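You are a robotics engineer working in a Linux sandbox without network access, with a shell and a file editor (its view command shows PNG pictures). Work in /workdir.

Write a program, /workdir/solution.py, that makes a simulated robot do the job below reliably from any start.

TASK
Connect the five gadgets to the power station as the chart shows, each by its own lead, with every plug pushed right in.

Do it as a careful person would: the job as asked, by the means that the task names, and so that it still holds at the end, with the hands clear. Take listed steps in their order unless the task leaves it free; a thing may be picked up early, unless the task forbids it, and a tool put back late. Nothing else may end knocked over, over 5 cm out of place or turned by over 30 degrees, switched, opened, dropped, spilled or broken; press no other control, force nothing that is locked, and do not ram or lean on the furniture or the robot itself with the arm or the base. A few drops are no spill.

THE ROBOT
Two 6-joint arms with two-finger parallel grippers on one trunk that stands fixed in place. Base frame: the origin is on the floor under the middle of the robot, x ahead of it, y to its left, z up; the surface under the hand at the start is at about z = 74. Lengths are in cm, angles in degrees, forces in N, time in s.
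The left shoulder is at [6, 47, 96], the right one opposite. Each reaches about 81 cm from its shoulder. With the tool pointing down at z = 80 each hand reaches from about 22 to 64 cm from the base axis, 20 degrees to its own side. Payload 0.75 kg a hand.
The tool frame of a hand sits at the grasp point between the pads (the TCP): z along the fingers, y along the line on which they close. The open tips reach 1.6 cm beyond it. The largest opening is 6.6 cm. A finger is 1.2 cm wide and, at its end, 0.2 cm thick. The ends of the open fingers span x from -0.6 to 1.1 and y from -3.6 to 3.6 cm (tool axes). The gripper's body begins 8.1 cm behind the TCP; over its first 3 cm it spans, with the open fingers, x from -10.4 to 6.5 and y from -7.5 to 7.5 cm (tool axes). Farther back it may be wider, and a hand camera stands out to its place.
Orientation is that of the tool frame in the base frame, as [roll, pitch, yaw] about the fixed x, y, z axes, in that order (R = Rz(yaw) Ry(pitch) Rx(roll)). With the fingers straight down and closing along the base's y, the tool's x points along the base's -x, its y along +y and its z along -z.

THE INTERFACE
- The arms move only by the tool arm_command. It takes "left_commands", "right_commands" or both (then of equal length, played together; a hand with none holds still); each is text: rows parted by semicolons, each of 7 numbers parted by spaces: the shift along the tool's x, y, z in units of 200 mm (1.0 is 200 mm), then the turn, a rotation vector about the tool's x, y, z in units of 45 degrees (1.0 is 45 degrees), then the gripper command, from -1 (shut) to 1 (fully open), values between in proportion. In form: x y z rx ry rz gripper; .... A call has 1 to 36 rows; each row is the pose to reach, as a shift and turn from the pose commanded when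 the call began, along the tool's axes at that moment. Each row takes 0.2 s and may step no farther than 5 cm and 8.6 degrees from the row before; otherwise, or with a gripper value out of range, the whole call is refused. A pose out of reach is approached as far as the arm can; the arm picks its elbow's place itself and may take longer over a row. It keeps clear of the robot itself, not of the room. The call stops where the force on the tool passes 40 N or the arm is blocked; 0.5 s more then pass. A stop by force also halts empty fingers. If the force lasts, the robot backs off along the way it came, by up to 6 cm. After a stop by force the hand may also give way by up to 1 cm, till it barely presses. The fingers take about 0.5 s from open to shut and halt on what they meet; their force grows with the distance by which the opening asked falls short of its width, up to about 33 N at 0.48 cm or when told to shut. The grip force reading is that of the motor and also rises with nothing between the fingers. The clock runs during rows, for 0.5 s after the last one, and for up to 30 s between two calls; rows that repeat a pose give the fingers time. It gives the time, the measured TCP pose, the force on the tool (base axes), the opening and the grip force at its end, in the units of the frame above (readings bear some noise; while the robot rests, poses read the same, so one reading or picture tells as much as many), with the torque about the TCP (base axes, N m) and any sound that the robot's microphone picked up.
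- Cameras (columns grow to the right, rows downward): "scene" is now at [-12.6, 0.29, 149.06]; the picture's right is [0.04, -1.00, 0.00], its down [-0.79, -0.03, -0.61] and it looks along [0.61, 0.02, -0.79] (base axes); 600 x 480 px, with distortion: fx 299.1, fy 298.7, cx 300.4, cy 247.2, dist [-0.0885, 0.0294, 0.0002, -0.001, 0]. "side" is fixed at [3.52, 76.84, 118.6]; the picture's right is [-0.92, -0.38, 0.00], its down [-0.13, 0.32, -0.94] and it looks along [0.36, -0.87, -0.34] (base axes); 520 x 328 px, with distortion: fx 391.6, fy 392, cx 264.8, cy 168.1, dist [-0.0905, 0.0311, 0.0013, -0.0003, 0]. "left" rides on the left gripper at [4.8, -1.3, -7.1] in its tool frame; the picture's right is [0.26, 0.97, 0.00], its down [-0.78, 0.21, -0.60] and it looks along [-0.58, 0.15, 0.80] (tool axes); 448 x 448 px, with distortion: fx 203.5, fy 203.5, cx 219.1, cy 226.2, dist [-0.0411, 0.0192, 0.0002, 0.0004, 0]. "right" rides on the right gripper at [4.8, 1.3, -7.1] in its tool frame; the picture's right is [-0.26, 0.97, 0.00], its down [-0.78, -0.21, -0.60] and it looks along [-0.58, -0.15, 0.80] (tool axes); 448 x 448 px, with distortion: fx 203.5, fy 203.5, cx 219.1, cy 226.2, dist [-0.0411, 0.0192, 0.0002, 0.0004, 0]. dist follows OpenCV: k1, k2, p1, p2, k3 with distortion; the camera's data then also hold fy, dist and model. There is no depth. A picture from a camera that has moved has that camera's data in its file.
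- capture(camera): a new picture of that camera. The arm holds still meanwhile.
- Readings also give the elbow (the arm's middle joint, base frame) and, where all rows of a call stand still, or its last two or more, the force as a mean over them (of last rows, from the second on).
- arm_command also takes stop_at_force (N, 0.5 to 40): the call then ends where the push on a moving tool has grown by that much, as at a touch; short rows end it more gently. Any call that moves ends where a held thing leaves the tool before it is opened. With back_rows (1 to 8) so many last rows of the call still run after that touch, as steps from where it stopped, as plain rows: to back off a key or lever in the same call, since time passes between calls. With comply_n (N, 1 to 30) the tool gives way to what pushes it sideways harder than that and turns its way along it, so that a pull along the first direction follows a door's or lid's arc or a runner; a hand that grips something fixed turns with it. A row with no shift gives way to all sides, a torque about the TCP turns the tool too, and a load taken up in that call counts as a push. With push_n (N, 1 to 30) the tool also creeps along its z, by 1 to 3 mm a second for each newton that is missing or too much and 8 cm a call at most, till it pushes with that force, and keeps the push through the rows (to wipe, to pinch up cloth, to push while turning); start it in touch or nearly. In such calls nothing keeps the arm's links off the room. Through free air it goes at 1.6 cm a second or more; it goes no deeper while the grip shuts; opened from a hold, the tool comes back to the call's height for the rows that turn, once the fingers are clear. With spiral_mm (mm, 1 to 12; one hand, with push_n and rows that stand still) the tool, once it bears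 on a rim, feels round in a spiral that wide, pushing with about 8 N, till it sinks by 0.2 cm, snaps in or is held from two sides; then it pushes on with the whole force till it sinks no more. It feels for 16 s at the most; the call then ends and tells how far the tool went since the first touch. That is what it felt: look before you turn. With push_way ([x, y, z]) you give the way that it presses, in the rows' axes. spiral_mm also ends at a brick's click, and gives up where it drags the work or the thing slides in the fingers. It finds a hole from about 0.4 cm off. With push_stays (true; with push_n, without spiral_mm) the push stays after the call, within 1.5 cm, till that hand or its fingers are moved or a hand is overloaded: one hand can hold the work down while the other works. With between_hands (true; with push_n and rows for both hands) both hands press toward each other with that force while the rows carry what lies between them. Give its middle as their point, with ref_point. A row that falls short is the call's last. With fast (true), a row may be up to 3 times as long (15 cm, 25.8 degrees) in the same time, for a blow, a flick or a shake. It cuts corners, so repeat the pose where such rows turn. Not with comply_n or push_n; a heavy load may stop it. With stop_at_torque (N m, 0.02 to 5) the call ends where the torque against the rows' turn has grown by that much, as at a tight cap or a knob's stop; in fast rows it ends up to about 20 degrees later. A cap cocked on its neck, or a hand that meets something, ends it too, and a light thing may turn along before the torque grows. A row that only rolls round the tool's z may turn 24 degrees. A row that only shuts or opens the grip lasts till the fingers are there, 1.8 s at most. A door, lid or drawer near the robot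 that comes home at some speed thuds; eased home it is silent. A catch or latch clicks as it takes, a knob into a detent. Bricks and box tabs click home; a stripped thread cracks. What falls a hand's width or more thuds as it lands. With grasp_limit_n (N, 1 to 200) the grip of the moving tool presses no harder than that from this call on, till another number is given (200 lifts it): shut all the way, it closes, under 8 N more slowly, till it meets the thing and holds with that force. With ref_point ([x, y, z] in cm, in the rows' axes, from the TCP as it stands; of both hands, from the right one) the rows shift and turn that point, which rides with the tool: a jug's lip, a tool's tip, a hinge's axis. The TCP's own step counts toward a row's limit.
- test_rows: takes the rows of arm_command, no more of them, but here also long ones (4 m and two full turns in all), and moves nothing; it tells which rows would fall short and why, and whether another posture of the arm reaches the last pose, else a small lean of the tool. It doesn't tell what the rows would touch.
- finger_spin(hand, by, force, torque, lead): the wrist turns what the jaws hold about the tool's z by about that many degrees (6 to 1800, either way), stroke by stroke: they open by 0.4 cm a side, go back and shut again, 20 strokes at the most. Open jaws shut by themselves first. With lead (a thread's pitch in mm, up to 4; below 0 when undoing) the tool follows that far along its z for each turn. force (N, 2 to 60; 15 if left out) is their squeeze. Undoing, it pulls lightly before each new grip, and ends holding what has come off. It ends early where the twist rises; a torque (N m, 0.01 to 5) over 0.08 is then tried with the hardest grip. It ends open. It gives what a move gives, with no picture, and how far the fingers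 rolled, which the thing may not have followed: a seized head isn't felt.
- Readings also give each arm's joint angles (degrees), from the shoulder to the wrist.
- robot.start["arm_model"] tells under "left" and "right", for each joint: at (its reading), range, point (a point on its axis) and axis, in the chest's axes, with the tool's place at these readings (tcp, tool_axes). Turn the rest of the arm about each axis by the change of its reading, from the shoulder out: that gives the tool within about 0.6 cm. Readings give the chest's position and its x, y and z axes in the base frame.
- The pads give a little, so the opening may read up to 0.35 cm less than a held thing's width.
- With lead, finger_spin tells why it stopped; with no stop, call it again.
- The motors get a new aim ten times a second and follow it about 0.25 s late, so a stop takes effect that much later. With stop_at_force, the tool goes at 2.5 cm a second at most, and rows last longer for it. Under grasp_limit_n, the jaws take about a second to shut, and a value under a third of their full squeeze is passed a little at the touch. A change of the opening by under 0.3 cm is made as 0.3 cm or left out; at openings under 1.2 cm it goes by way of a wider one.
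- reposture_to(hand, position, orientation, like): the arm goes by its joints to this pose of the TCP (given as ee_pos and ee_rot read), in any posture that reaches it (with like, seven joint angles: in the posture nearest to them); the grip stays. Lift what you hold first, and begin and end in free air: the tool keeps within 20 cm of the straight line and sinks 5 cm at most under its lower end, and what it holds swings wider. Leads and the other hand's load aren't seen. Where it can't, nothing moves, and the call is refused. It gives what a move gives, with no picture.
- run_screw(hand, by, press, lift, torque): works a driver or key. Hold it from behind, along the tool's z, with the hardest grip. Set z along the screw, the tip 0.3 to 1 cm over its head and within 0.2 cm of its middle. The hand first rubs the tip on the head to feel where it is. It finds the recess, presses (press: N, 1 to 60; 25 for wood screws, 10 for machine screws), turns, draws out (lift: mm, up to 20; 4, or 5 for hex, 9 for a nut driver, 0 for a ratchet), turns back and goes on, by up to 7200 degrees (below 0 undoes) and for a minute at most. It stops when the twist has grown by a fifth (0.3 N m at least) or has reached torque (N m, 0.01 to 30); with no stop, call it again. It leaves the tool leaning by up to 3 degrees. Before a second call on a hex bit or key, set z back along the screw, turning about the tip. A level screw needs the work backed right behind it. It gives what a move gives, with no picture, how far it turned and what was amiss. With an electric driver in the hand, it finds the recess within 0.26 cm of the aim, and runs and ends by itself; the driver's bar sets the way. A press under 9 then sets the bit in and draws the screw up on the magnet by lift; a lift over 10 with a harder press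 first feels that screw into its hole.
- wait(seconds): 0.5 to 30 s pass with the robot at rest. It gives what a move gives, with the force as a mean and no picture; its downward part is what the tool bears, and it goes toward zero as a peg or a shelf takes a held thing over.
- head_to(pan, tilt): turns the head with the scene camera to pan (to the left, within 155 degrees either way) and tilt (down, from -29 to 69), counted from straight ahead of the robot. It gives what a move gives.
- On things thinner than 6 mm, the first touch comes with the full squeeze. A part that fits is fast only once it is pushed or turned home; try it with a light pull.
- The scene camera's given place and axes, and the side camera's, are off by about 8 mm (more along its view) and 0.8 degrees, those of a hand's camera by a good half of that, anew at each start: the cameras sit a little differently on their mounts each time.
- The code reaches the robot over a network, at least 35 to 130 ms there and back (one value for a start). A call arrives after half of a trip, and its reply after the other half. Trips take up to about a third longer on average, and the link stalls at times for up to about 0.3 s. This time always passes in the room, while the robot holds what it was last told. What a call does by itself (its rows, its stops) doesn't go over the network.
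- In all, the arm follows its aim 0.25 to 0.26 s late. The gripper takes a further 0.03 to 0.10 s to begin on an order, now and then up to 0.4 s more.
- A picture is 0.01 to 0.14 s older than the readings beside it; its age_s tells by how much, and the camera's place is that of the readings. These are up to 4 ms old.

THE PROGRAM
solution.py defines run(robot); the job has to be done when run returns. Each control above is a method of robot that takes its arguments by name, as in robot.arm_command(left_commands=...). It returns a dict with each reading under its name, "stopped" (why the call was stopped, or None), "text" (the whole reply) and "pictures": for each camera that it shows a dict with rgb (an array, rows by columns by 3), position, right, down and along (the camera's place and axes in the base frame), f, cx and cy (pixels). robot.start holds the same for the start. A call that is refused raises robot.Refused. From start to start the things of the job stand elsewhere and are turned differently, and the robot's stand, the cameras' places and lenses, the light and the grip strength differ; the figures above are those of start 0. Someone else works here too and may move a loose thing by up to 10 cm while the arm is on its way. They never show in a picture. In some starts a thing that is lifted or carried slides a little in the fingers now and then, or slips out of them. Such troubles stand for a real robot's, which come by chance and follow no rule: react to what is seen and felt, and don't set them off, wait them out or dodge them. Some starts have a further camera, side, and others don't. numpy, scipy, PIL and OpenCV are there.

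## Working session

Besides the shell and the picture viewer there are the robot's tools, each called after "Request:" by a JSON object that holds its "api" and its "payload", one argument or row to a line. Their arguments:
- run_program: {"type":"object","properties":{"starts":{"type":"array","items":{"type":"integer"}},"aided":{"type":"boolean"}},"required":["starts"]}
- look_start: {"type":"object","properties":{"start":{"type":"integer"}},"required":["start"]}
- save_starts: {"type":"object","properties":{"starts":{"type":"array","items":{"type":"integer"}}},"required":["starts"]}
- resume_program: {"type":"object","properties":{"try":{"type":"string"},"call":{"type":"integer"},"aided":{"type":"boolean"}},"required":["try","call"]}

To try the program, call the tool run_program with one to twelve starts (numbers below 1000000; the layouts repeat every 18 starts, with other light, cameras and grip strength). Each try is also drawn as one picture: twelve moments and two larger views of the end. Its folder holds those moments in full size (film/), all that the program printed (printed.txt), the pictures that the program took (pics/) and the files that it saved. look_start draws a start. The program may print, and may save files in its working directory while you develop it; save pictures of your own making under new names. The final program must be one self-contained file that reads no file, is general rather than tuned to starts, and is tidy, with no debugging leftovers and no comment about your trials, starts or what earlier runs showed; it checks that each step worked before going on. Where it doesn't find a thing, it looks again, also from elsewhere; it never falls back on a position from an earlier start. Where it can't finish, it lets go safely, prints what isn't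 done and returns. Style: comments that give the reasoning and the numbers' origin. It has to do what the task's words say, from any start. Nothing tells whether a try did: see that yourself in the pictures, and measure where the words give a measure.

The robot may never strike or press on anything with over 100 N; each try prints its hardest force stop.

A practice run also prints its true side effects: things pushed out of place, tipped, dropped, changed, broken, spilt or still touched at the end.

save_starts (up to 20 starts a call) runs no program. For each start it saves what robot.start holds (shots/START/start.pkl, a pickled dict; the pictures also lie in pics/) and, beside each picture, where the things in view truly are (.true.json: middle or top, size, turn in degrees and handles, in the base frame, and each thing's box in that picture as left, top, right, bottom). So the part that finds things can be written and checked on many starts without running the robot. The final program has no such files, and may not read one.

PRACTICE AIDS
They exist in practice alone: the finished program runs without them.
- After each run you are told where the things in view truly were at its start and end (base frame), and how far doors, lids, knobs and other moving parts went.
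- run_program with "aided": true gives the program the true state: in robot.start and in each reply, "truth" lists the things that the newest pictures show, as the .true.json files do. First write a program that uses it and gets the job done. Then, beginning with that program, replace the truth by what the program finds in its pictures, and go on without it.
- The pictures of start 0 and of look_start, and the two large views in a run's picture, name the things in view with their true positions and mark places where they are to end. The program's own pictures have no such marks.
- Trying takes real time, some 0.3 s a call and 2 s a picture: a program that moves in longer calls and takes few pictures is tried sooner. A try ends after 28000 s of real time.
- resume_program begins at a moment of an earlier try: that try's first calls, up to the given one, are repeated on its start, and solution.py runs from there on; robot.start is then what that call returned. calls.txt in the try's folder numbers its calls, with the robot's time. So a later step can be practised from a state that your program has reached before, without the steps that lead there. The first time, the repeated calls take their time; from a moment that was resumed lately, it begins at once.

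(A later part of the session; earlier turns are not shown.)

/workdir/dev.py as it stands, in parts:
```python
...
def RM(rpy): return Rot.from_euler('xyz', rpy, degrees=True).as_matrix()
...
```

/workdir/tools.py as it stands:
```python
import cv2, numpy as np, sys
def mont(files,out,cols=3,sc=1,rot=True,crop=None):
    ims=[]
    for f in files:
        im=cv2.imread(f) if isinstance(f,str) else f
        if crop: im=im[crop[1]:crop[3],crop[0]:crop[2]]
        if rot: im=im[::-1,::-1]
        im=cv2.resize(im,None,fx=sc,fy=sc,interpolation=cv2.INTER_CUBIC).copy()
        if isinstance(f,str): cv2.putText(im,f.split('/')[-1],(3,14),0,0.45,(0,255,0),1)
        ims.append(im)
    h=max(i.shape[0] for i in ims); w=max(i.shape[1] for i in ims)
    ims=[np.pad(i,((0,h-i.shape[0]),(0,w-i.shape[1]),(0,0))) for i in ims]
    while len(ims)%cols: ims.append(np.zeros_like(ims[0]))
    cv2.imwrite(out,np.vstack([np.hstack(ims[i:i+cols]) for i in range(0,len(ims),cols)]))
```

View /workdir/tmp/b.png

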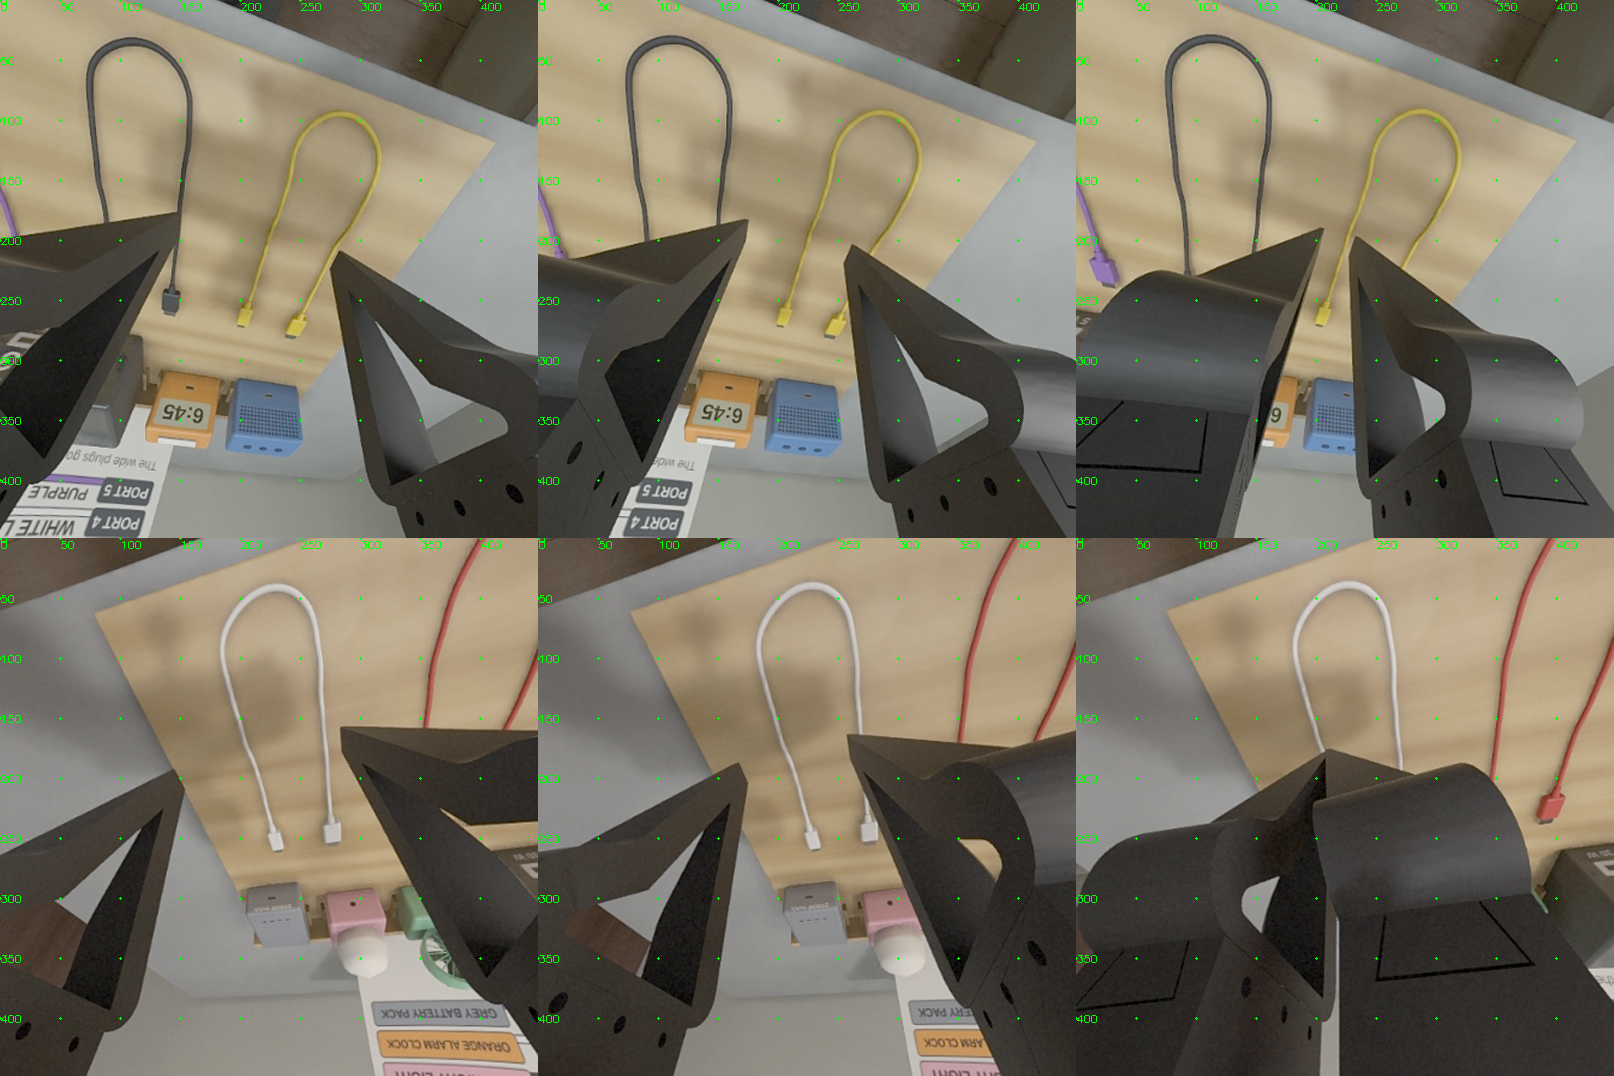

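```bash
cd /workdir; cat > vis.py <<'EOF'
import numpy as np, cv2, itertools
from scipy.spatial.transform import Rotation as Rot
np.set_printoptions(precision=2,suppress=True,linewidth=170)
def unit(v):
    v=np.asarray(v,float); return v/np.maximum(np.linalg.norm(v,axis=-1,keepdims=True),1e-9)
def rotv(w): return Rot.from_rotvec(w).as_matrix()
def pose(R=np.eye(3),p=(0,0,0)):
    T=np.eye(4); T[:3,:3]=R; T[:3,3]=p; return T
def inv(T): return pose(T[:3,:3].T,-T[:3,:3].T@T[:3,3])
def apply(T,P): return np.asarray(P,float)@T[:3,:3].T+T[:3,3]
def ortho(R):
    u,s,v=np.linalg.svd(R); return u@v
def sample(img,uv):
    uv=np.asarray(uv,np.float32); sh=uv.shape[:-1]; n=uv.size//2
    m=np.zeros((-(-n//1024)*1024,2),np.float32); m[:n]=uv.reshape(-1,2)
    o=cv2.remap(img,m.reshape(-1,1024,2),None,cv2.INTER_LINEAR,borderMode=cv2.BORDER_REPLICATE)
    return o.reshape((-1,)+img.shape[2:])[:n].reshape(sh+img.shape[2:])
class View:
    def __init__(s,p):
        s.rgb=np.asarray(p['rgb']); s.h,s.w=s.rgb.shape[:2]
        s.f=np.array([p['f'],p.get('fy',p['f'])]); s.c=np.array([p['cx'],p['cy']]); s.dist=np.array(p.get('dist',np.zeros(5)),float)
        s.given=pose(ortho(np.array([p['right'],p['down'],p['along']],float).T),p['position'])
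        s.log=np.log(cv2.GaussianBlur(s.rgb.astype(np.float32),(0,0),0.7)+20)
    def project(s,P):
        z=np.maximum(P[...,2],0.5); x=np.clip(P[...,0]/z,-3,3); y=np.clip(P[...,1]/z,-3,3)
        k1,k2,p1,p2,k3=s.dist; r2=x*x+y*y; d=1+r2*(k1+r2*(k2+r2*k3))
        return np.stack([x*d+2*p1*x*y+p2*(r2+2*x*x),y*d+p1*(r2+2*y*y)+2*p2*x*y],-1)*s.f+s.c
    def rays(s,uv):
        K=np.array([[s.f[0],0,s.c[0]],[0,s.f[1],s.c[1]],[0,0,1]])
        xy=cv2.undistortPoints(np.asarray(uv,float).reshape(-1,1,2),K,s.dist).reshape(-1,2)
        return np.c_[xy,np.ones(len(xy))]
    def inside(s,uv,m=3): return (uv[...,0]>m)&(uv[...,1]>m)&(uv[...,0]<s.w-1-m)&(uv[...,1]<s.h-1-m)
    def normals(s,P,T,I):
        uv=s.project(P); t=unit(s.project(P+0.02*T)-uv); n=np.stack([-t[:,1],t[:,0]],1)
        return uv,n*np.sign(np.sum(n*(s.project(P+0.02*I)-uv),1))[:,None]
    def search(s,uv,n,W,r):
        d=np.arange(-r-1.5,r+1.6,0.5)
        prof=np.einsum('nkc,nc->nk',sample(s.log,uv[:,None]+d[None,:,None]*n[:,None]),W)
        g=prof[:,4:]-prof[:,:-4]; d=d[2:-2]
        k=1+np.argmax((g*(1-0.4*(d/r)**2))[:,1:-1],1); i=np.arange(len(k))
        k=k+(g[i,k+1]>g[i,k])*(k<len(d)-2)-(g[i,k-1]>g[i,k])*(k>1)
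        a,b,c=g[i,k-1],g[i,k],g[i,k+1]
        ok=(b>=a)&(b>=c)
        return d[k]+0.25*(a-c)/np.minimum(a-2*b+c,-1e-6)*ok, b*ok
EOF
cat > fing.py <<'EOF'
from vis import *
import pickle
from scipy.optimize import least_squares
def mount(h):
    s=1 if h=='left' else -1
    al=unit([-0.58,0.155*s,0.8]); r=unit([0.2585*s,0.966,0]); r=unit(r-al*(r@al))
    return pose(np.array([r,np.cross(al,r),al]).T,[4.8,-1.3*s,-7.1])
def tips(v):
    g=v.rgb.astype(np.float32).max(2); g=cv2.GaussianBlur(g,(0,0),1)
    m=(g<0.42*np.percentile(g[60:200,150:300],70)).astype(np.uint8)
    o=cv2.morphologyEx(m,cv2.MORPH_OPEN,cv2.getStructuringElement(cv2.MORPH_ELLIPSE,(9,9)))
    return m,o
DATA=[]
for st in (0,2,3,13):
    L=pickle.load(open(f'runs/006_start{st}/log.pkl','rb'))
    for h,i0 in (('left',1),('right',26)):
        DATA.append((st,h,[(View(L[i0+k][2]['pictures'][h]),g) for k,g in enumerate((6.6,4.29,2.64,1.32))]))
def model(q,gap):
    A,B,C,D,E=q.reshape(-1,3)
    P=[];T=[];I=[]
    for s in (1,-1):
        m=np.array([1,s,1.]); off=np.array([0,s*gap/2,0])
        for a,b,n,inn,lo,hi in ((A,D,12,[-1,-.3,-.3],0.08,0.95),(E,B,3,[0,1,-1],0.25,0.75),(B,C,16,[0,1,0],0.04,0.95)):
            for u in np.linspace(lo,hi,n):
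                P.append((a+(b-a)*u)*m+off); T.append(unit(b-a)*m); I.append(np.array(inn)*m)
    return np.array(P),np.array(T),np.array(I)
if __name__=='__main__':
    # hand triangulation from start 13
    v=DATA[6][2][0][0]; M=mount('left')
    def tri(obs):
        r=least_squares(lambda x:np.concatenate([v.project(apply(inv(M),np.array([x[0],s*(x[1]+g/2),x[2]])))-uv for s,g,uv in obs]),[0,0,0]); print(r.x,r.fun); return r.x
    tri([(-1,6.6,(150,176)),(1,6.6,(283,209)),(-1,4.29,(174,182)),(1,4.29,(261,204)),(-1,1.32,(206,190)),(1,1.32,(233,197))])
    tri([(-1,6.6,(149,192)),(1,6.6,(275,224)),(-1,4.29,(171,199)),(1,4.29,(255,218)),(1,1.32,(228,211))])
    tri([(1,6.6,(309,385)),(1,4.29,(282,403)),(1,1.32,(236,400))])
    tri([(1,6.6,(322,406)),(1,4.29,(290,402)),(1,1.32,(244,394))])
    tri([(1,6.6,(393,287)),(1,4.29,(364,282)),(1,1.32,(318,275))])
EOF
python3 fing.py
```

```text
[0.17 0.12 2.05] [ 1.42  1.14 -0.42 -0.47  1.4   0.8   1.3  -0.4  -0.81 -0.13  2.07  0.03]
[-0.9   0.19  2.27] [ 0.71  1.84 -0.37 -1.83  0.97 -0.15  0.63 -0.17  2.19  1.03]
[-3.07  0.78 -5.15] [ 0.77 13.77 -2.62 -6.56  1.79 -6.74]
[-2.38  0.72 -5.41] [ 0.56 -2.6  -0.52 -1.11 -0.02  3.55]
[ 1.14  1.97 -3.31] [ 0.79  1.01 -1.67  0.09  0.85 -1.03]
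```

```bash
cd /workdir; cat > fing2.py <<'EOF'
from fing import *
from tools import mont
q=np.array([[0.5,0.15,1.6],[-0.6,0.1,1.6],[-2.3,0.6,-5.2],[1.2,1.6,-2.4],[0.5,0.1,1.6]]).ravel()
W=-np.ones(3)/3
def cam(h,x):
    M=mount(h); return inv(pose(rotv(x[3:])@M[:3,:3],M[:3,3]+x[:3]))
X=[]
for st,h,vs in DATA:
    M=mount(h); g=np.arange(-1.6,1.61,0.16); G=np.array(list(itertools.product(g,g,np.arange(-2.4,2.41,0.2))))@M[:3,:3].T
    sc=0
    for v,gap in vs[:2]:
        P,T,I=model(q,gap); C=cam(h,np.zeros(6)); Pc=apply(C,P); uv,n=v.normals(Pc,T@C[:3,:3].T,I@C[:3,:3].T)
        U=v.project(Pc[None]-(G@C[:3,:3].T)[:,None]); lum=cv2.GaussianBlur(v.log.mean(2),(0,0),1.5)
        sc=sc+np.clip(sample(lum,U-3*n)-sample(lum,U+3*n),-0.2,0.4).mean(1)
    X.append(np.r_[G[np.argmax(sc)],0,0,0]); print(st,h,X[-1],sc.max())
X=np.array(X)
for r in (8,6,4,3,2,2):
    obs=[]
    for k,(st,h,vs) in enumerate(DATA):
        for v,gap in vs[:2]:
            P,T,I=model(q,gap); C=cam(h,X[k]); uv,n=v.normals(apply(C,P),T@C[:3,:3].T,I@C[:3,:3].T)
            d,s=v.search(uv,n,np.tile(W,(len(P),1)),r); ok=(s>0.08)&v.inside(uv)
            obs.append((k,h,v,gap,uv+d[:,None]*n,n,ok))
    q0=q.copy()
    def res(z):
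        qq=z[:15]; XX=z[15:].reshape(-1,6); out=[]
        for k,h,v,gap,u,n,ok in obs:
            P,_,_=model(qq,gap); out.append((np.sum((v.project(apply(cam(h,XX[k]),P))-u)*n,1)*ok)/0.5)
        out+=[(XX[:,:3]/0.6).ravel(),(XX[:,3:]/0.006).ravel(),(qq-q0)/0.3,(qq[[2,5,3,8,11,14]]-[1.6,1.6,-0.6,-5.2,-2.4,1.6])/0.01,(qq[[12]]-qq[[0]])/0.01]
        return np.concatenate(out)
    s=least_squares(res,np.r_[q,X.ravel()],loss='soft_l1',max_nfev=6); q=s.x[:15]; X=s.x[15:].reshape(-1,6)
    print(r,np.median(np.abs(s.fun[:900]))*0.5)
print(q.reshape(-1,3).round(3).tolist())
ims=[]
for k,(st,h,vs) in enumerate(DATA):
    print(st,h,X[k,:3],np.degrees(X[k,3:]),X[k,:3]@mount(h)[:3,:3])
    v,gap=vs[k%2]; im=(255*(v.rgb[:,:,::-1]/255.)**0.55).astype(np.uint8).copy()
    for u in v.project(apply(cam(h,X[k]),model(q,gap)[0])): cv2.circle(im,tuple(np.round(u).astype(int)),1,(0,255,0),-1)
    ims.append(im[130:])
pickle.dump((q,X),open('tmp/fing.pkl','wb'))
mont(ims,'tmp/b.png',4,1,rot=False)
EOF
time python3 fing2.py
```

```text
0 left [-0.03  0.34  0.16  0.    0.    0.  ] 0.74250877
0 right [-0.62 -0.5   0.7   0.    0.    0.  ] 0.70716494
2 left [ 0.48  0.04 -1.41  0.    0.    0.  ] 0.78849685
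2 right [ 0.29  0.24 -0.99  0.    0.    0.  ] 0.76567197
3 left [-0.21  0.22 -0.45  0.    0.    0.  ] 0.73971623
3 right [-0.38 -0.1  -0.54  0.    0.    0.  ] 0.7749005
13 left [ 0.27  0.09 -0.58  0.    0.    0.  ] 0.7584616
13 right [-0.71  0.14 -0.74  0.    0.    0.  ] 0.769149
8 0.8906173902374594
6 0.4303406491548612
4 0.36769937613215997
3 0.2573923600344719
2 0.26403685360242746
2 0.26403685360242746
[[0.477, 0.094, 1.601], [-0.58, 0.135, 1.551], [-2.509, 0.586, -5.189], [1.362, 1.642, -2.4], [0.451, 0.177, 1.575]]
0 left [-0.05  0.38  0.21] [ 0.65 -0.02  0.08] [ 0.35 -0.01  0.25]
0 right [-0.66 -0.45  0.78] [-0.4   0.24  0.2 ] [-0.26  0.14  1.07]
2 left [ 0.41  0.11 -1.29] [0.3  0.67 0.32] [ 0.21  0.48 -1.25]
2 right [ 0.27  0.13 -0.93] [-0.59  0.45  0.09] [ 0.06  0.32 -0.93]
3 left [-0.14  0.14 -0.51] [ 0.3  -0.38  0.22] [ 0.1   0.44 -0.3 ]
3 right [-0.27 -0.13 -0.66] [-0.62  0.03  0.07] [-0.05  0.64 -0.35]
13 left [ 0.25  0.11 -0.62] [0.48 0.24 0.07] [ 0.17  0.2  -0.62]
13 right [-0.69  0.01 -0.66] [-0.64  0.08 -0.09] [ 0.19  0.93 -0.13]
real	0m8.811s
user	0m9.837s
sys	0m0.152s
```

View /workdir/tmp/b.png

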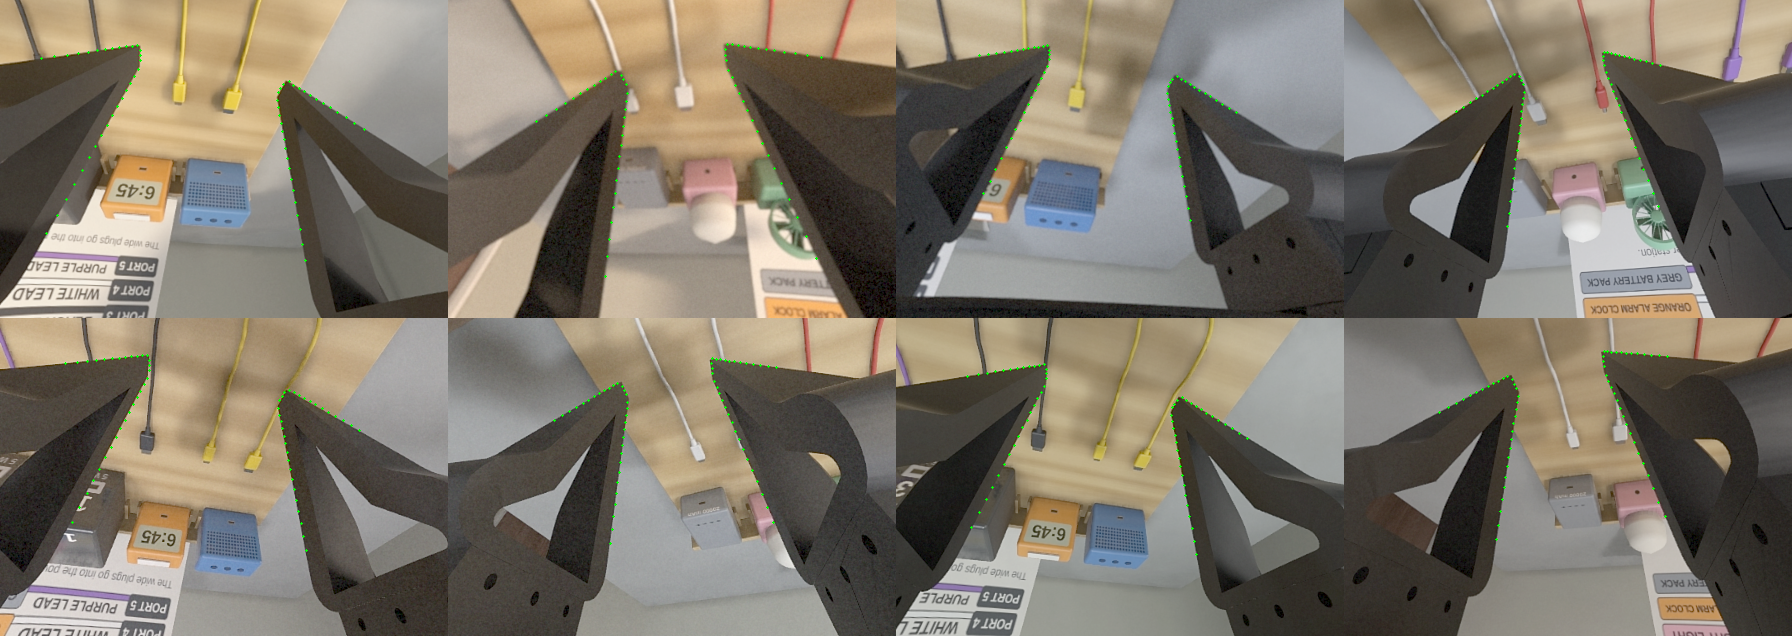

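```bash
cd /workdir; cat >> vis.py <<'EOF'
HULLS=[np.array([[0.48,0.15,1.6],[-0.58,0.05,1.6],[0.48,0,1.6],[-2.5,0.55,-5.2],[1.5,1.85,-2.9],[1.9,0.6,-5.2]]),
       np.array([[1.6,1.8,-2.9],[1.7,3.0,-2.9],[1.9,3.9,-3.5],[2.1,4.4,-4.6],[2.2,4.6,-7.0],[1.9,0.6,-5.2],[-2.3,0.7,-5.2],[-2.3,1.2,-9],[1.9,0.9,-7.5],[-1,3.2,-2.9],[-1,4.6,-6]])]
def finger_mask(v,M,gap,grow=4):
    m=np.zeros((v.h,v.w),np.uint8); C=inv(M)
    for s in (1,-1):
        for H in HULLS:
            P=apply(C,(H+[0,gap/2,0])*[1,s,1]); P=(P[:,None]+(P[None]-P[:,None])[...,None,:].transpose(2,0,1,3)*np.linspace(0,1,4)[:,None,None,None]).reshape(-1,3)
            uv=P[:,:2]/np.maximum(P[:,2:],0.5); r2=np.minimum((uv**2).sum(1,keepdims=True),1.2)
            uv=uv*(1+v.dist[0]*r2+v.dist[1]*r2*r2)*v.f+v.c
            cv2.fillConvexPoly(m,cv2.convexHull(np.round(uv).astype(np.int32)),1)
    return cv2.dilate(m,cv2.getStructuringElement(cv2.MORPH_ELLIPSE,(2*grow+1,)*2)) if grow else m
EOF
cat > fing3.py <<'EOF'
from fing import *
from tools import mont
from dev import RM
Rs={'left':[],'right':[]}
for s in range(18):
    d=pickle.load(open(f'shots/{s}/start.pkl','rb'))
    for c in Rs: Rs[c].append(inv(pose(RM(d[c+'_ee_rot']),d[c+'_ee_pos']))@View(d['pictures'][c]).given)
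for c in Rs: print(np.median(Rs[c],0).round(4).tolist(), np.degrees(Rot.from_matrix(ortho(np.median(Rs[c],0)[:3,:3])@mount(c)[:3,:3].T).as_rotvec()))
q,X=pickle.load(open('tmp/fing.pkl','rb'))
ims=[]
for k,(st,h,vs) in enumerate(DATA):
    v,gap=vs[[3,3,3,2,0,1,3,3][k]]; im=(255*(v.rgb[:,:,::-1]/255.)**0.55).astype(np.uint8).copy()
    M=mount(h); M=pose(rotv(X[k,3:])@M[:3,:3],M[:3,3]+X[k,:3])
    m=finger_mask(v,M,gap,0); im[cv2.morphologyEx(m,cv2.MORPH_GRADIENT,np.ones((2,2)))>0]=(0,255,0)
    ims.append(im[140:])
mont(ims,'tmp/b.png',4,1,rot=False)
EOF
python3 fing3.py
```

```text
[[0.2562, -0.7756, -0.5765, 4.7742], [0.9666, 0.2056, 0.1531, -1.2588], [0.0001, -0.5966, 0.8025, -7.0295], [0.0, 0.0, 0.0, 1.0]] [0.05 0.25 0.13]
[[-0.2562, -0.7757, -0.577, 4.7862], [0.9666, -0.2059, -0.1527, 1.2782], [0.0001, -0.5967, 0.8025, -7.1495], [0.0, 0.0, 0.0, 1.0]] [-0.06  0.24 -0.13]
```

View /workdir/tmp/b.png

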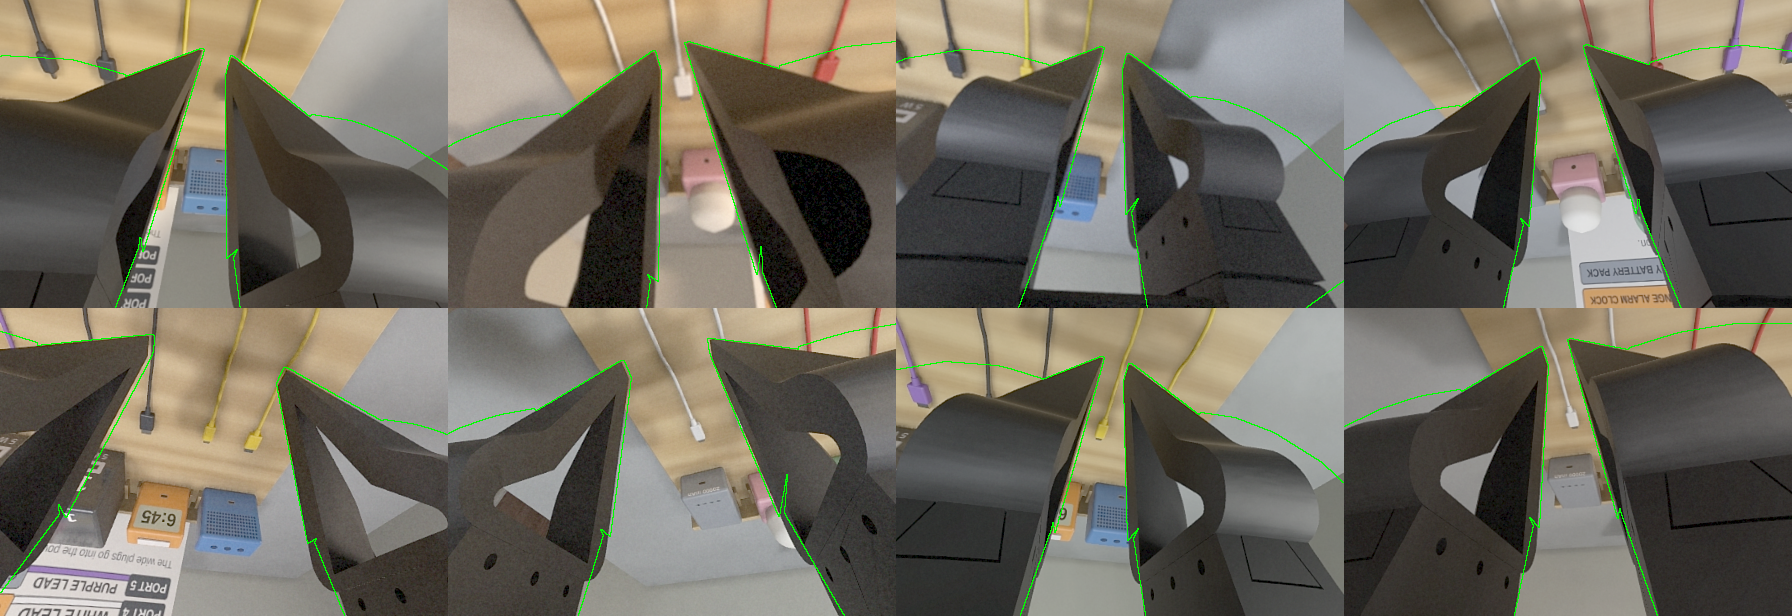

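```bash
cd /workdir; python3 - <<'EOF'
s=open('vis.py').read()
a=s.index('HULLS='); b=s.index('def finger_mask')
s=s[:a]+'''HULLS=[np.array([[0.48,0.15,1.6],[-0.58,0.05,1.6],[0.48,0,1.6],[-2.5,0.55,-5.2],[1.55,1.9,-3.2],[1.9,0.6,-5.2]]),
       np.array([[1.55,1.9,-3.2],[1.7,2.8,-3.6],[1.9,3.4,-4.3],[2.0,3.6,-5.2],[2.2,4.6,-8.0],[1.9,0.5,-5.2],[-2.5,0.5,-5.2],[-2.5,0.9,-8.1],[1.9,0.8,-8.1]])]
'''+s[b:]
open('vis.py','w').write(s)
EOF
cat > scn.py <<'EOF'
from vis import *
import pickle
from scipy.optimize import least_squares
LUM=np.ones(3)/3
CH=dict(blue=[-.7,0,.7],orange=[.9,0,-.7],green=[-1,1,0],pink=[.4,-1.1,.7],grey=[-.9,0,.7],dark=[-.6,-.2,.2],wood=[1,0,-1],
        yellow=[.5,.5,-1],black=[-.5,-.3,0],purple=[0,-.8,.8],red=[.7,-.9,0],white=[-.3,0,.9])
G=dict(station=[13.5,2.9,11,21,8.5,0.3],speaker=[16.1,30.5,5.5,9,7.5,0.4],clock=[16.6,20,4.5,7.8,7.4,0.4],fan=[15.9,-13,6,6.6,4,0.4],light=[15.6,-22.5,6.6,6.6,4.2,0.4],battery=[13.9,-32,10,6.8,4,0.4],
       A=[0.3,3.2,1.7,0.9,0.2],C=[0.4,3.4,1.3,0.8,0.2],B=[0.4,3.4,1.2,1.2,0.3])
COL=dict(station='dark',speaker='blue',clock='orange',fan='green',light='pink',battery='grey')
PLUGS=[('yellow','A',29.9),('yellow','C',24.1),('black','A',16.4),('black','B',10.6),('purple','A',2.9),('purple','C',-2.9),('red','A',-10.6),('red','B',-16.4),('white','A',-24.1),('white','C',-29.9)]
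def boxes(G):
    B=[]
    for k,c in COL.items():
        x,y,dx,dy,dz,r=G[k][:6]; B.append((k,np.array([x,y,dz/2]),np.array([dx,dy,dz])/2,r,c))
    for c,k,y in PLUGS:
        x,dx,dy,dz,r=G[k]; B.append((c+k,np.array([x,y,dz/2]),np.array([dx,dy,dz])/2,r,c))
    return B
def box_edges(cen,h,r,cam,sel=None,n=7):
    P=[];T=[];I=[];ids=[]
    hi=h-r; k=0
    for ax in range(3):
        a,b=(ax+1)%3,(ax+2)%3
        for sa in (1,-1):
            for sb in (1,-1):
                k+=1
                if sel is not None and k not in sel: continue
                p=np.zeros(3); p[a]=sa*hi[a]; p[b]=sb*hi[b]; e=np.eye(3)[ax]
                nn=unit(np.cross(e,p+cen-cam)); 
                if nn[a]*sa+nn[b]*sb<0: nn=-nn
                if sel is None and (nn[a]*sa<0 or nn[b]*sb<0): continue
                m=max(2,int(min(n,hi[ax]*2/0.45)))
                for u in np.linspace(-.85,.85,m): P.append(cen+p+r*nn+u*hi[ax]*e); T.append(e); I.append(-nn)
                ids.append(k)
    return P,T,I,ids
def blocked(cam,P,B):
    out=np.zeros(len(P),bool); D=P-cam; D=np.where(np.abs(D)<1e-6,1e-6,D)
    for _,c,h,r,_ in B:
        h=h-0.6*r-0.05; t1=(c-h-cam)/D; t2=(c+h-cam)/D
        lo=np.minimum(t1,t2).max(1); hi=np.maximum(t1,t2).min(1)
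        out|=(lo<hi)&(lo>0)&(lo<0.97)
    return out
def rect(c,u,v,m=3):
    P=[];T=[];I=[]; c,u,v=map(lambda a:np.array(a,float),(c,u,v))
    for a,b in ((u,v),(v,u)):
        for s in (1,-1):
            for t in np.linspace(-.6,.6,m): P.append(c+s*a+t*b); T.append(unit(b)); I.append(-s*unit(a))
    return P,T,I
EXTRA=lambda G:[]
def edges(G,cam,sel=None):
    P=[];T=[];I=[];W=[];S=[];N=[]
    def add(p,t,i,w,name): P.extend(p);T.extend(t);I.extend(i);W.extend([w]*len(p));N.extend([name]*len(p))
    for j,(k,c,h,r,col) in enumerate(boxes(G)):
        p,t,i,ids=box_edges(c,h,r,cam,None if sel is None else sel[j],14 if k=='station' else 7); S.append(ids); add(p,t,i,CH[col],k)
    for s in (1,-1):
        xs=np.linspace(-18,12,12); add([[x,37*s,0] for x in xs],[[1,0,0]]*12,[[0,-s,0]]*12,CH['wood'],'board')
    ys=np.linspace(-35,35,20); add([[-20,y,0] for y in ys],[[0,1,0]]*20,[[1,0,0]]*20,CH['wood'],'boardf')
    for p,t,i,w,name in EXTRA(G): add(p,t,i,w,name)
    return np.array(P,float),np.array(T,float),np.array(I,float),np.array(W,float),S,np.array(N)
def perturb(T,x): return pose(rotv(x[3:])@T[:3,:3],T[:3,3]+x[:3])
def measure(v,Tc,E,r):
    P,T,I,W=E[:4]; C=inv(Tc); Pc=apply(C,P); uv,n=v.normals(Pc,T@C[:3,:3].T,I@C[:3,:3].T)
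    ok=(Pc[:,2]>2)&v.inside(uv)&~blocked(Tc[:3,3],P,boxes(G))
    ok&=sample(v.mask,uv)==0
    d,s=v.search(uv,n,W,r)
    return uv+d[:,None]*n,n,ok&(s>0.06),s,ok
def refine(v,Tc,rs=(8,6,4,3,2)):
    for r in rs:
        E=edges(G,Tc[:3,3]); u,n,ok,s,vis=measure(v,Tc,E,r)
        P=E[0][ok];u=u[ok];n=n[ok]; w=np.minimum(s[ok]/0.2,1)
        f=lambda x:np.r_[np.sum((v.project(apply(inv(perturb(Tc,x)),P))-u)*n,1)*w,x[:3]/1.,x[3:]/0.05]
        o=least_squares(f,np.zeros(6),loss='cauchy',f_scale=r/4,max_nfev=8); Tc=perturb(Tc,o.x)
    return Tc,np.sum(np.abs(o.fun[:-6])/w<0.8),vis.sum()
def coarse(v,Tc,N=4000,top=4,seed=0):
    rng=np.random.default_rng(seed)
    E=edges(G,Tc[:3,3]); P,T,I,W=E[:4]; C=inv(Tc); Pc=apply(C,P); uv,n=v.normals(Pc,T@C[:3,:3].T,I@C[:3,:3].T)
    ok=(Pc[:,2]>2)&v.inside(uv,-10)&~blocked(Tc[:3,3],P,boxes(G)); Pc=Pc[ok];n=n[ok];W=W[ok].astype(np.float32)
    w=rng.normal(size=(N,3))*0.05; t=np.cross(w,Tc[:3,3]-v.wrist)+rng.normal(size=(N,3))*0.4
    Rc=rotv(w@Tc[:3,:3]); U=v.project(np.einsum('nji,nkj->nki',Rc,Pc[None]-(t@Tc[:3,:3])[:,None]))
    b=cv2.GaussianBlur(v.log,(0,0),1.5)
    sc=(np.clip(np.einsum('nkc,kc->nk',sample(b,U+3*n)-sample(b,U-3*n),W),-0.1,0.3)*(sample(v.mask,U)==0)*v.inside(U)).sum(1)
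    return [perturb(Tc,np.r_[t[k],w[k]]) for k in np.argsort(-sc)[:top]]
def draw(v,Tc,sc=1.0):
    im=cv2.resize((255*(v.rgb[:,:,::-1]/255.)**0.8).astype(np.uint8),None,fx=sc,fy=sc,interpolation=cv2.INTER_CUBIC)
    E=edges(G,Tc[:3,3]); u,n,ok,s,vis=measure(v,Tc,E,2); uv=v.project(apply(inv(Tc),E[0]))
    good=ok&(np.linalg.norm(u-uv,axis=1)<0.8)
    for p,g in zip(uv[vis],good[vis]): cv2.circle(im,tuple(np.round((p+.5)*sc-.5).astype(int)),1,(0,255,0) if g else (255,0,255),-1)
    return im
def load():
    from fing import mount
    q,X=pickle.load(open('tmp/fing.pkl','rb')); V=[]
    for si,(st,bo) in enumerate(((0,(37.7,-2)),(2,(37.7,-7)),(3,(42.7,3)),(13,(42.7,3)))):
        for c,tag,o in pickle.load(open(f'runs/006_start{st}/log.pkl','rb')):
            if tag!='view': continue
            v=View(o['pictures'][c]); x=X[si*2+(c=='right')]; M0=mount(c); v.M=pose(rotv(x[3:])@M0[:3,:3],M0[:3,3]+x[:3])
            v.B=pose(p=[*bo,74.9]); v.tool=v.given@inv(pose(rotv(np.radians([0.05,0.25,0.13])*([1,1,1] if c=='left' else [-1,1,-1]))@M0[:3,:3],M0[:3,3])); v.T0=inv(v.B)@v.tool@v.M; v.wrist=apply(inv(v.B)@v.tool,[0,0,-20])
            v.mask=finger_mask(v,v.M,6.6); v.st=st; v.hand=c; V.append(v)
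    return V
if __name__=='__main__':
    from tools import mont
    V=load(); out=[]
    for v in V:
        Tc,n,m=max([refine(v,T) for T in coarse(v,v.T0)],key=lambda r:r[1]); out.append(Tc); v.T=Tc
        D=v.B@Tc@inv(v.M); v.q=n/m
    pickle.dump(out,open('tmp/poses.pkl','wb'))
    print(np.array([v.q for v in V]).reshape(8,20))
    mont([draw(V[i],V[i].T) for i in (1,11,17,22,46,77,106,151)],'tmp/b.png',4,1)
EOF
time python3 scn.py
```

```text
[[0.59 0.55 0.65 0.63 0.59 0.59 0.58 0.63 0.59 0.61 0.54 0.59 0.48 0.45 0.53 0.55 0.6  0.64 0.58 0.67]
 [0.5  0.51 0.46 0.46 0.4  0.48 0.47 0.52 0.46 0.49 0.46 0.48 0.43 0.5  0.36 0.46 0.44 0.55 0.53 0.45]
 [0.57 0.74 0.59 0.83 0.55 0.61 0.53 0.51 0.64 0.53 0.53 0.5  0.46 0.47 0.57 0.53 0.55 0.53 0.48 0.59]
 [0.59 0.63 0.58 0.62 0.58 0.54 0.54 0.53 0.69 0.54 0.49 0.53 0.47 0.52 0.39 0.52 0.55 0.52 0.46 0.5 ]
 [0.7  0.69 0.72 0.94 0.62 0.64 0.52 0.57 0.57 0.58 0.57 0.58 0.53 0.6  0.54 0.56 0.65 0.63 0.58 0.75]
 [0.65 0.61 0.61 0.55 0.67 0.58 0.42 0.54 0.54 0.52 0.54 0.51 0.42 0.52 0.5  0.55 0.5  0.49 0.46 0.41]
 [0.74 0.69 0.73 0.86 0.62 0.61 0.59 0.56 0.7  0.54 0.56 0.6  0.53 0.48 0.49 0.58 0.62 0.6  0.56 0.6 ]
 [0.63 0.61 0.59 0.54 0.55 0.6  0.51 0.52 0.59 0.53 0.5  0.5  0.52 0.47 0.47 0.62 0.56 0.6  0.6  0.5 ]]
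real	1m8.271s
user	1m7.032s
sys	0m3.014s
```

View /workdir/tmp/b.png

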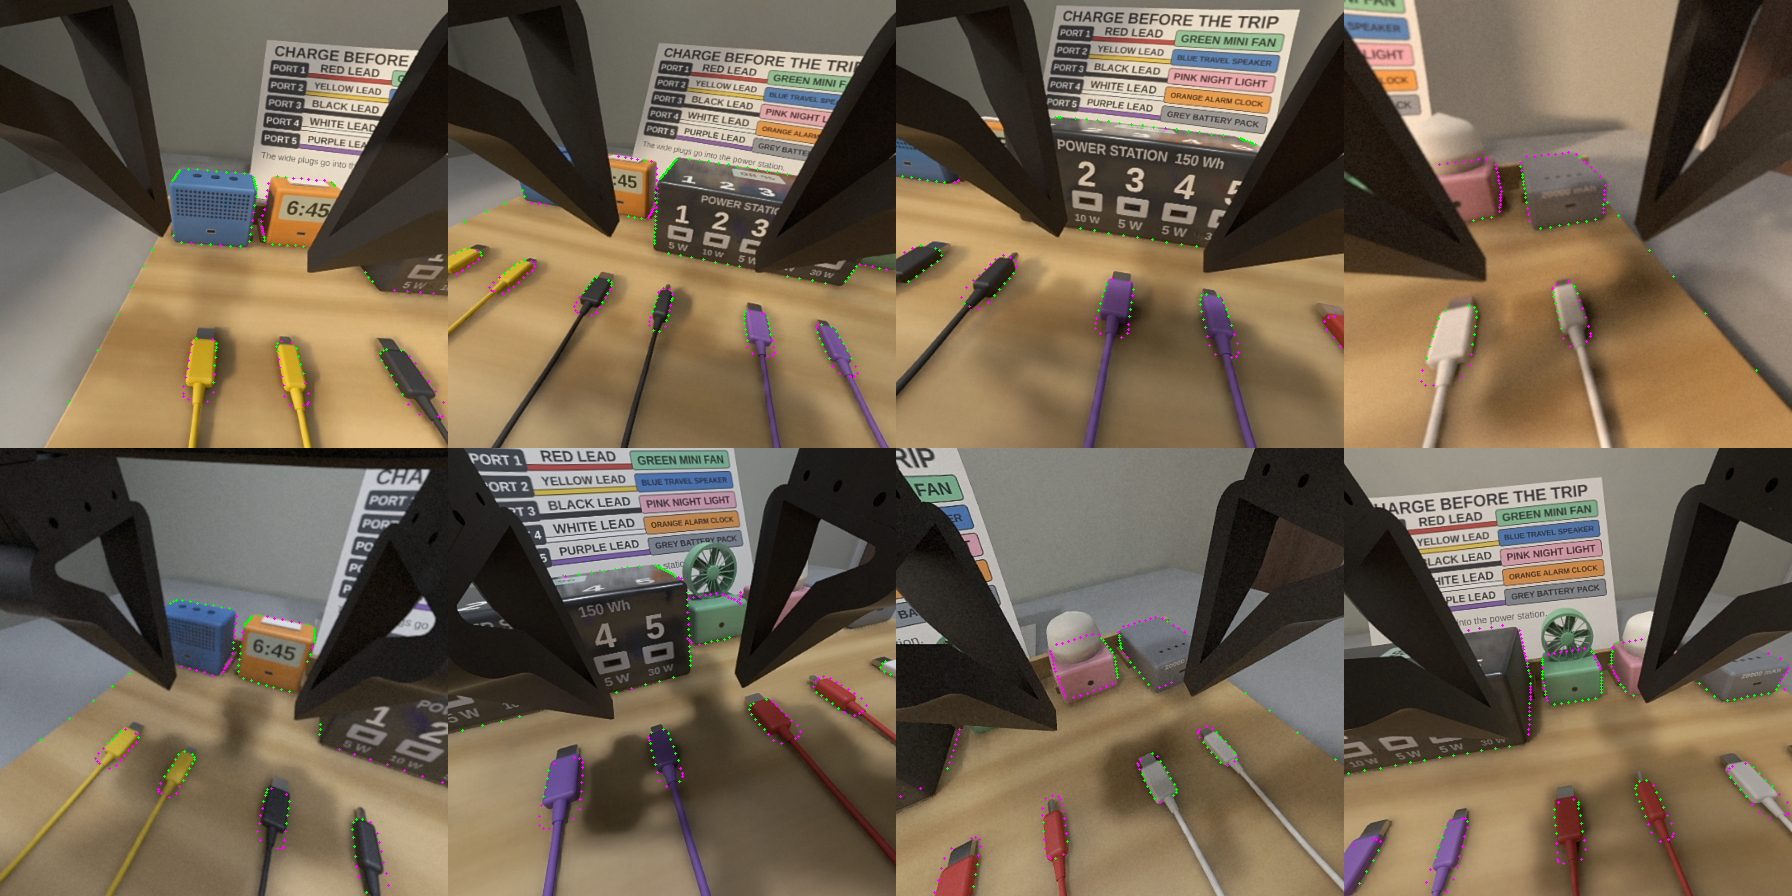

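```bash
cd /workdir; cat > ba.py <<'EOF'
import scn
from scn import *
import scipy.sparse as sp
def ba(V,free,rounds,sig=0.3):
    """Gauss-Newton on poses + free geometry entries [(key,idx)], Schur complement."""
    for r in rounds:
        n=len(free); H=np.eye(n)/sig**2*0.01; g=np.zeros(n); keep=[]; tot=0; good=0
        for v in V:
            cam=v.T[:3,3]; E=edges(G,cam); u,nn,ok,s,vis=measure(v,v.T,E,r)
            f=lambda T,P:np.sum((v.project(apply(inv(T),P[ok]))-u[ok])*nn[ok],1)
            e=f(v.T,E[0]); w=np.minimum(s[ok]/0.2,1)**2/(1+(e/(r/4))**2)
            A=np.array([(f(perturb(v.T,np.eye(6)[i]*1e-4),E[0])-e)/1e-4 for i in range(6)]).T
            B=np.zeros((len(e),n))
            for j,(k,i) in enumerate(free):
                G[k][i]+=1e-4; P2=edges(G,cam,E[4])[0]; G[k][i]-=1e-4
                if len(P2)==len(E[0]): B[:,j]=(f(v.T,P2)-e)/1e-4
            Haa=A.T@(A*w[:,None])+np.diag([1,1,1,400,400,400]); Hab=A.T@(B*w[:,None]); ga=A.T@(w*e); K=np.linalg.inv(Haa)
            H+=B.T@(B*w[:,None])-Hab.T@K@Hab; g+=B.T@(w*e)-Hab.T@K@ga; keep.append((K,Hab,ga)); tot+=vis.sum(); good+=(np.abs(e)<0.5).sum()
        d=-np.linalg.solve(H,g)
        for (k,i),x in zip(free,d): G[k][i]+=x
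        for v,(K,Hab,ga) in zip(V,keep): v.T=perturb(v.T,-K@(ga+Hab@d))
        print(r,good/tot,flush=True)
    for k in G: print(k,np.round(G[k],2).tolist())
def rectify(V,o,u,w,su,sw,ppc,top=6,pick=None):
    o,u,w=map(lambda a:np.array(a,float),(o,u,w))
    a,b=np.meshgrid((np.arange(int(su*ppc))+.5)/ppc,(np.arange(int(sw*ppc))+.5)/ppc)
    P=o+a[...,None]*u+b[...,None]*w; nrm=np.cross(w,u); acc=0; W=0
    for v in V:
        Pc=apply(inv(v.T),P); uv=v.project(Pc); D=v.T[:3,3]-P; dist=np.linalg.norm(D,axis=-1)
        wt=(np.abs(D@nrm)/dist**2*10)**top*v.inside(uv)*(sample(v.mask,uv)==0)*(Pc[...,2]>2)*~blocked(v.T[:3,3],P.reshape(-1,3),boxes(G)[:6]).reshape(a.shape)
        acc=acc+sample(v.rgb.astype(np.float32),uv)*wt[...,None]; W=W+wt
    return (255*(acc/np.maximum(W,1e-30)[...,None]/255)**0.75).astype(np.uint8)[:,:,::-1].copy()
def grid(im,ppc,x0,y0,dx=1,dy=1,step=1):
    for i in np.arange(np.ceil(min(x0,x0+dx*im.shape[1]/ppc)),max(x0,x0+dx*im.shape[1]/ppc),step):
        X=int((i-x0)*dx*ppc); cv2.putText(im,'%g'%i,(X-4,10),0,0.33,(0,255,0),1)
        for j in np.arange(np.ceil(min(y0,y0+dy*im.shape[0]/ppc)),max(y0,y0+dy*im.shape[0]/ppc),step):
            Y=int((j-y0)*dy*ppc); cv2.circle(im,(X,Y),1,(0,255,0),-1); cv2.putText(im,'%g'%j,(0,Y+4),0,0.33,(0,255,0),1)
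    return im
if __name__=='__main__':
    V=load()
    for v,T in zip(V,pickle.load(open('tmp/poses.pkl','rb'))): v.T=T
    G['A'][:2]=[0.55,2.6]; G['C'][:2]=[0.55,2.6]; G['B'][:2]=[0.5,2.6]
    free=[(k,i) for k in 'ACB' for i in (0,1,4)]+[(k,5) for k in COL]+[(k,4) for k in ('clock','fan','light')]
    ba(V[::2],free,(5,4,3,2))
    for v in V: v.T=refine(v,v.T,(5,3,2))[0]
    pickle.dump(([v.T for v in V],G),open('tmp/poses2.pkl','wb'))
EOF
time python3 ba.py
cat > rect.py <<'EOF'
from ba import *
V=load(); Ts,G2=pickle.load(open('tmp/poses2.pkl','rb')); G.update(G2)
for v,T in zip(V,Ts): v.T=T
V=[v for v in V if (v.st,v.hand) not in ((0,'right'),(2,'left'))]
rows=[]
def face(k,w,h,ppc):
    x,y,dx=G[k][:3]; return grid(rectify(V,[x-dx/2,y+w/2,h],[0,-1,0],[0,0,-1],w,h+.5,ppc),ppc,-w/2,h,1,-1)
a=face('station',22,9,40); b=np.hstack([face('speaker',10,9,40),face('clock',9,9,40)])
c=np.hstack([face(k,8,5,40) for k in ('fan','light','battery')])
d=np.vstack([grid(rectify(V,[-3,y+1.2,z],[1,0,0],[0,-1,0],7,2.4,40,10),40,-3,1.2,1,-1) for y,z in ((2.9,.8),(-2.9,.7))]); e=np.vstack([grid(rectify(V,[-3,y+1.2,z],[1,0,0],[0,-1,0],7,2.4,40,10),40,-3,1.2,1,-1) for y,z in ((-10.6,.6),(-16.4,.7))])
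d=np.pad(np.hstack([d,e]),((0,28),(0,0),(0,0)))
r1=np.hstack([a,b]); r2=np.hstack([c,d]); r2=np.pad(r2,((0,0),(0,r1.shape[1]-r2.shape[1]),(0,0)))
cv2.imwrite('tmp/b.png',np.vstack([r1,r2]))
EOF
python3 rect.py
```

```text
5 0.39879721856793837
4 0.49778489961353567
3 0.5402374670184696
2 0.5593060531774467
station [13.5, 2.9, 11.0, 21.0, 8.5, 0.5]
speaker [16.1, 30.5, 5.5, 9.0, 7.5, 0.71]
clock [16.6, 20.0, 4.5, 7.8, 7.52, 0.66]
fan [15.9, -13.0, 6.0, 6.6, 4.53, 0.63]
light [15.6, -22.5, 6.6, 6.6, 4.62, 0.5]
battery [13.9, -32.0, 10.0, 6.8, 4.0, 0.6]
A [0.93, 2.6, 1.7, 0.9, 0.3]
C [0.92, 2.61, 1.3, 0.8, 0.25]
B [0.79, 2.87, 1.2, 1.2, 0.45]
real	0m37.721s
user	0m37.425s
sys	0m0.472s
```

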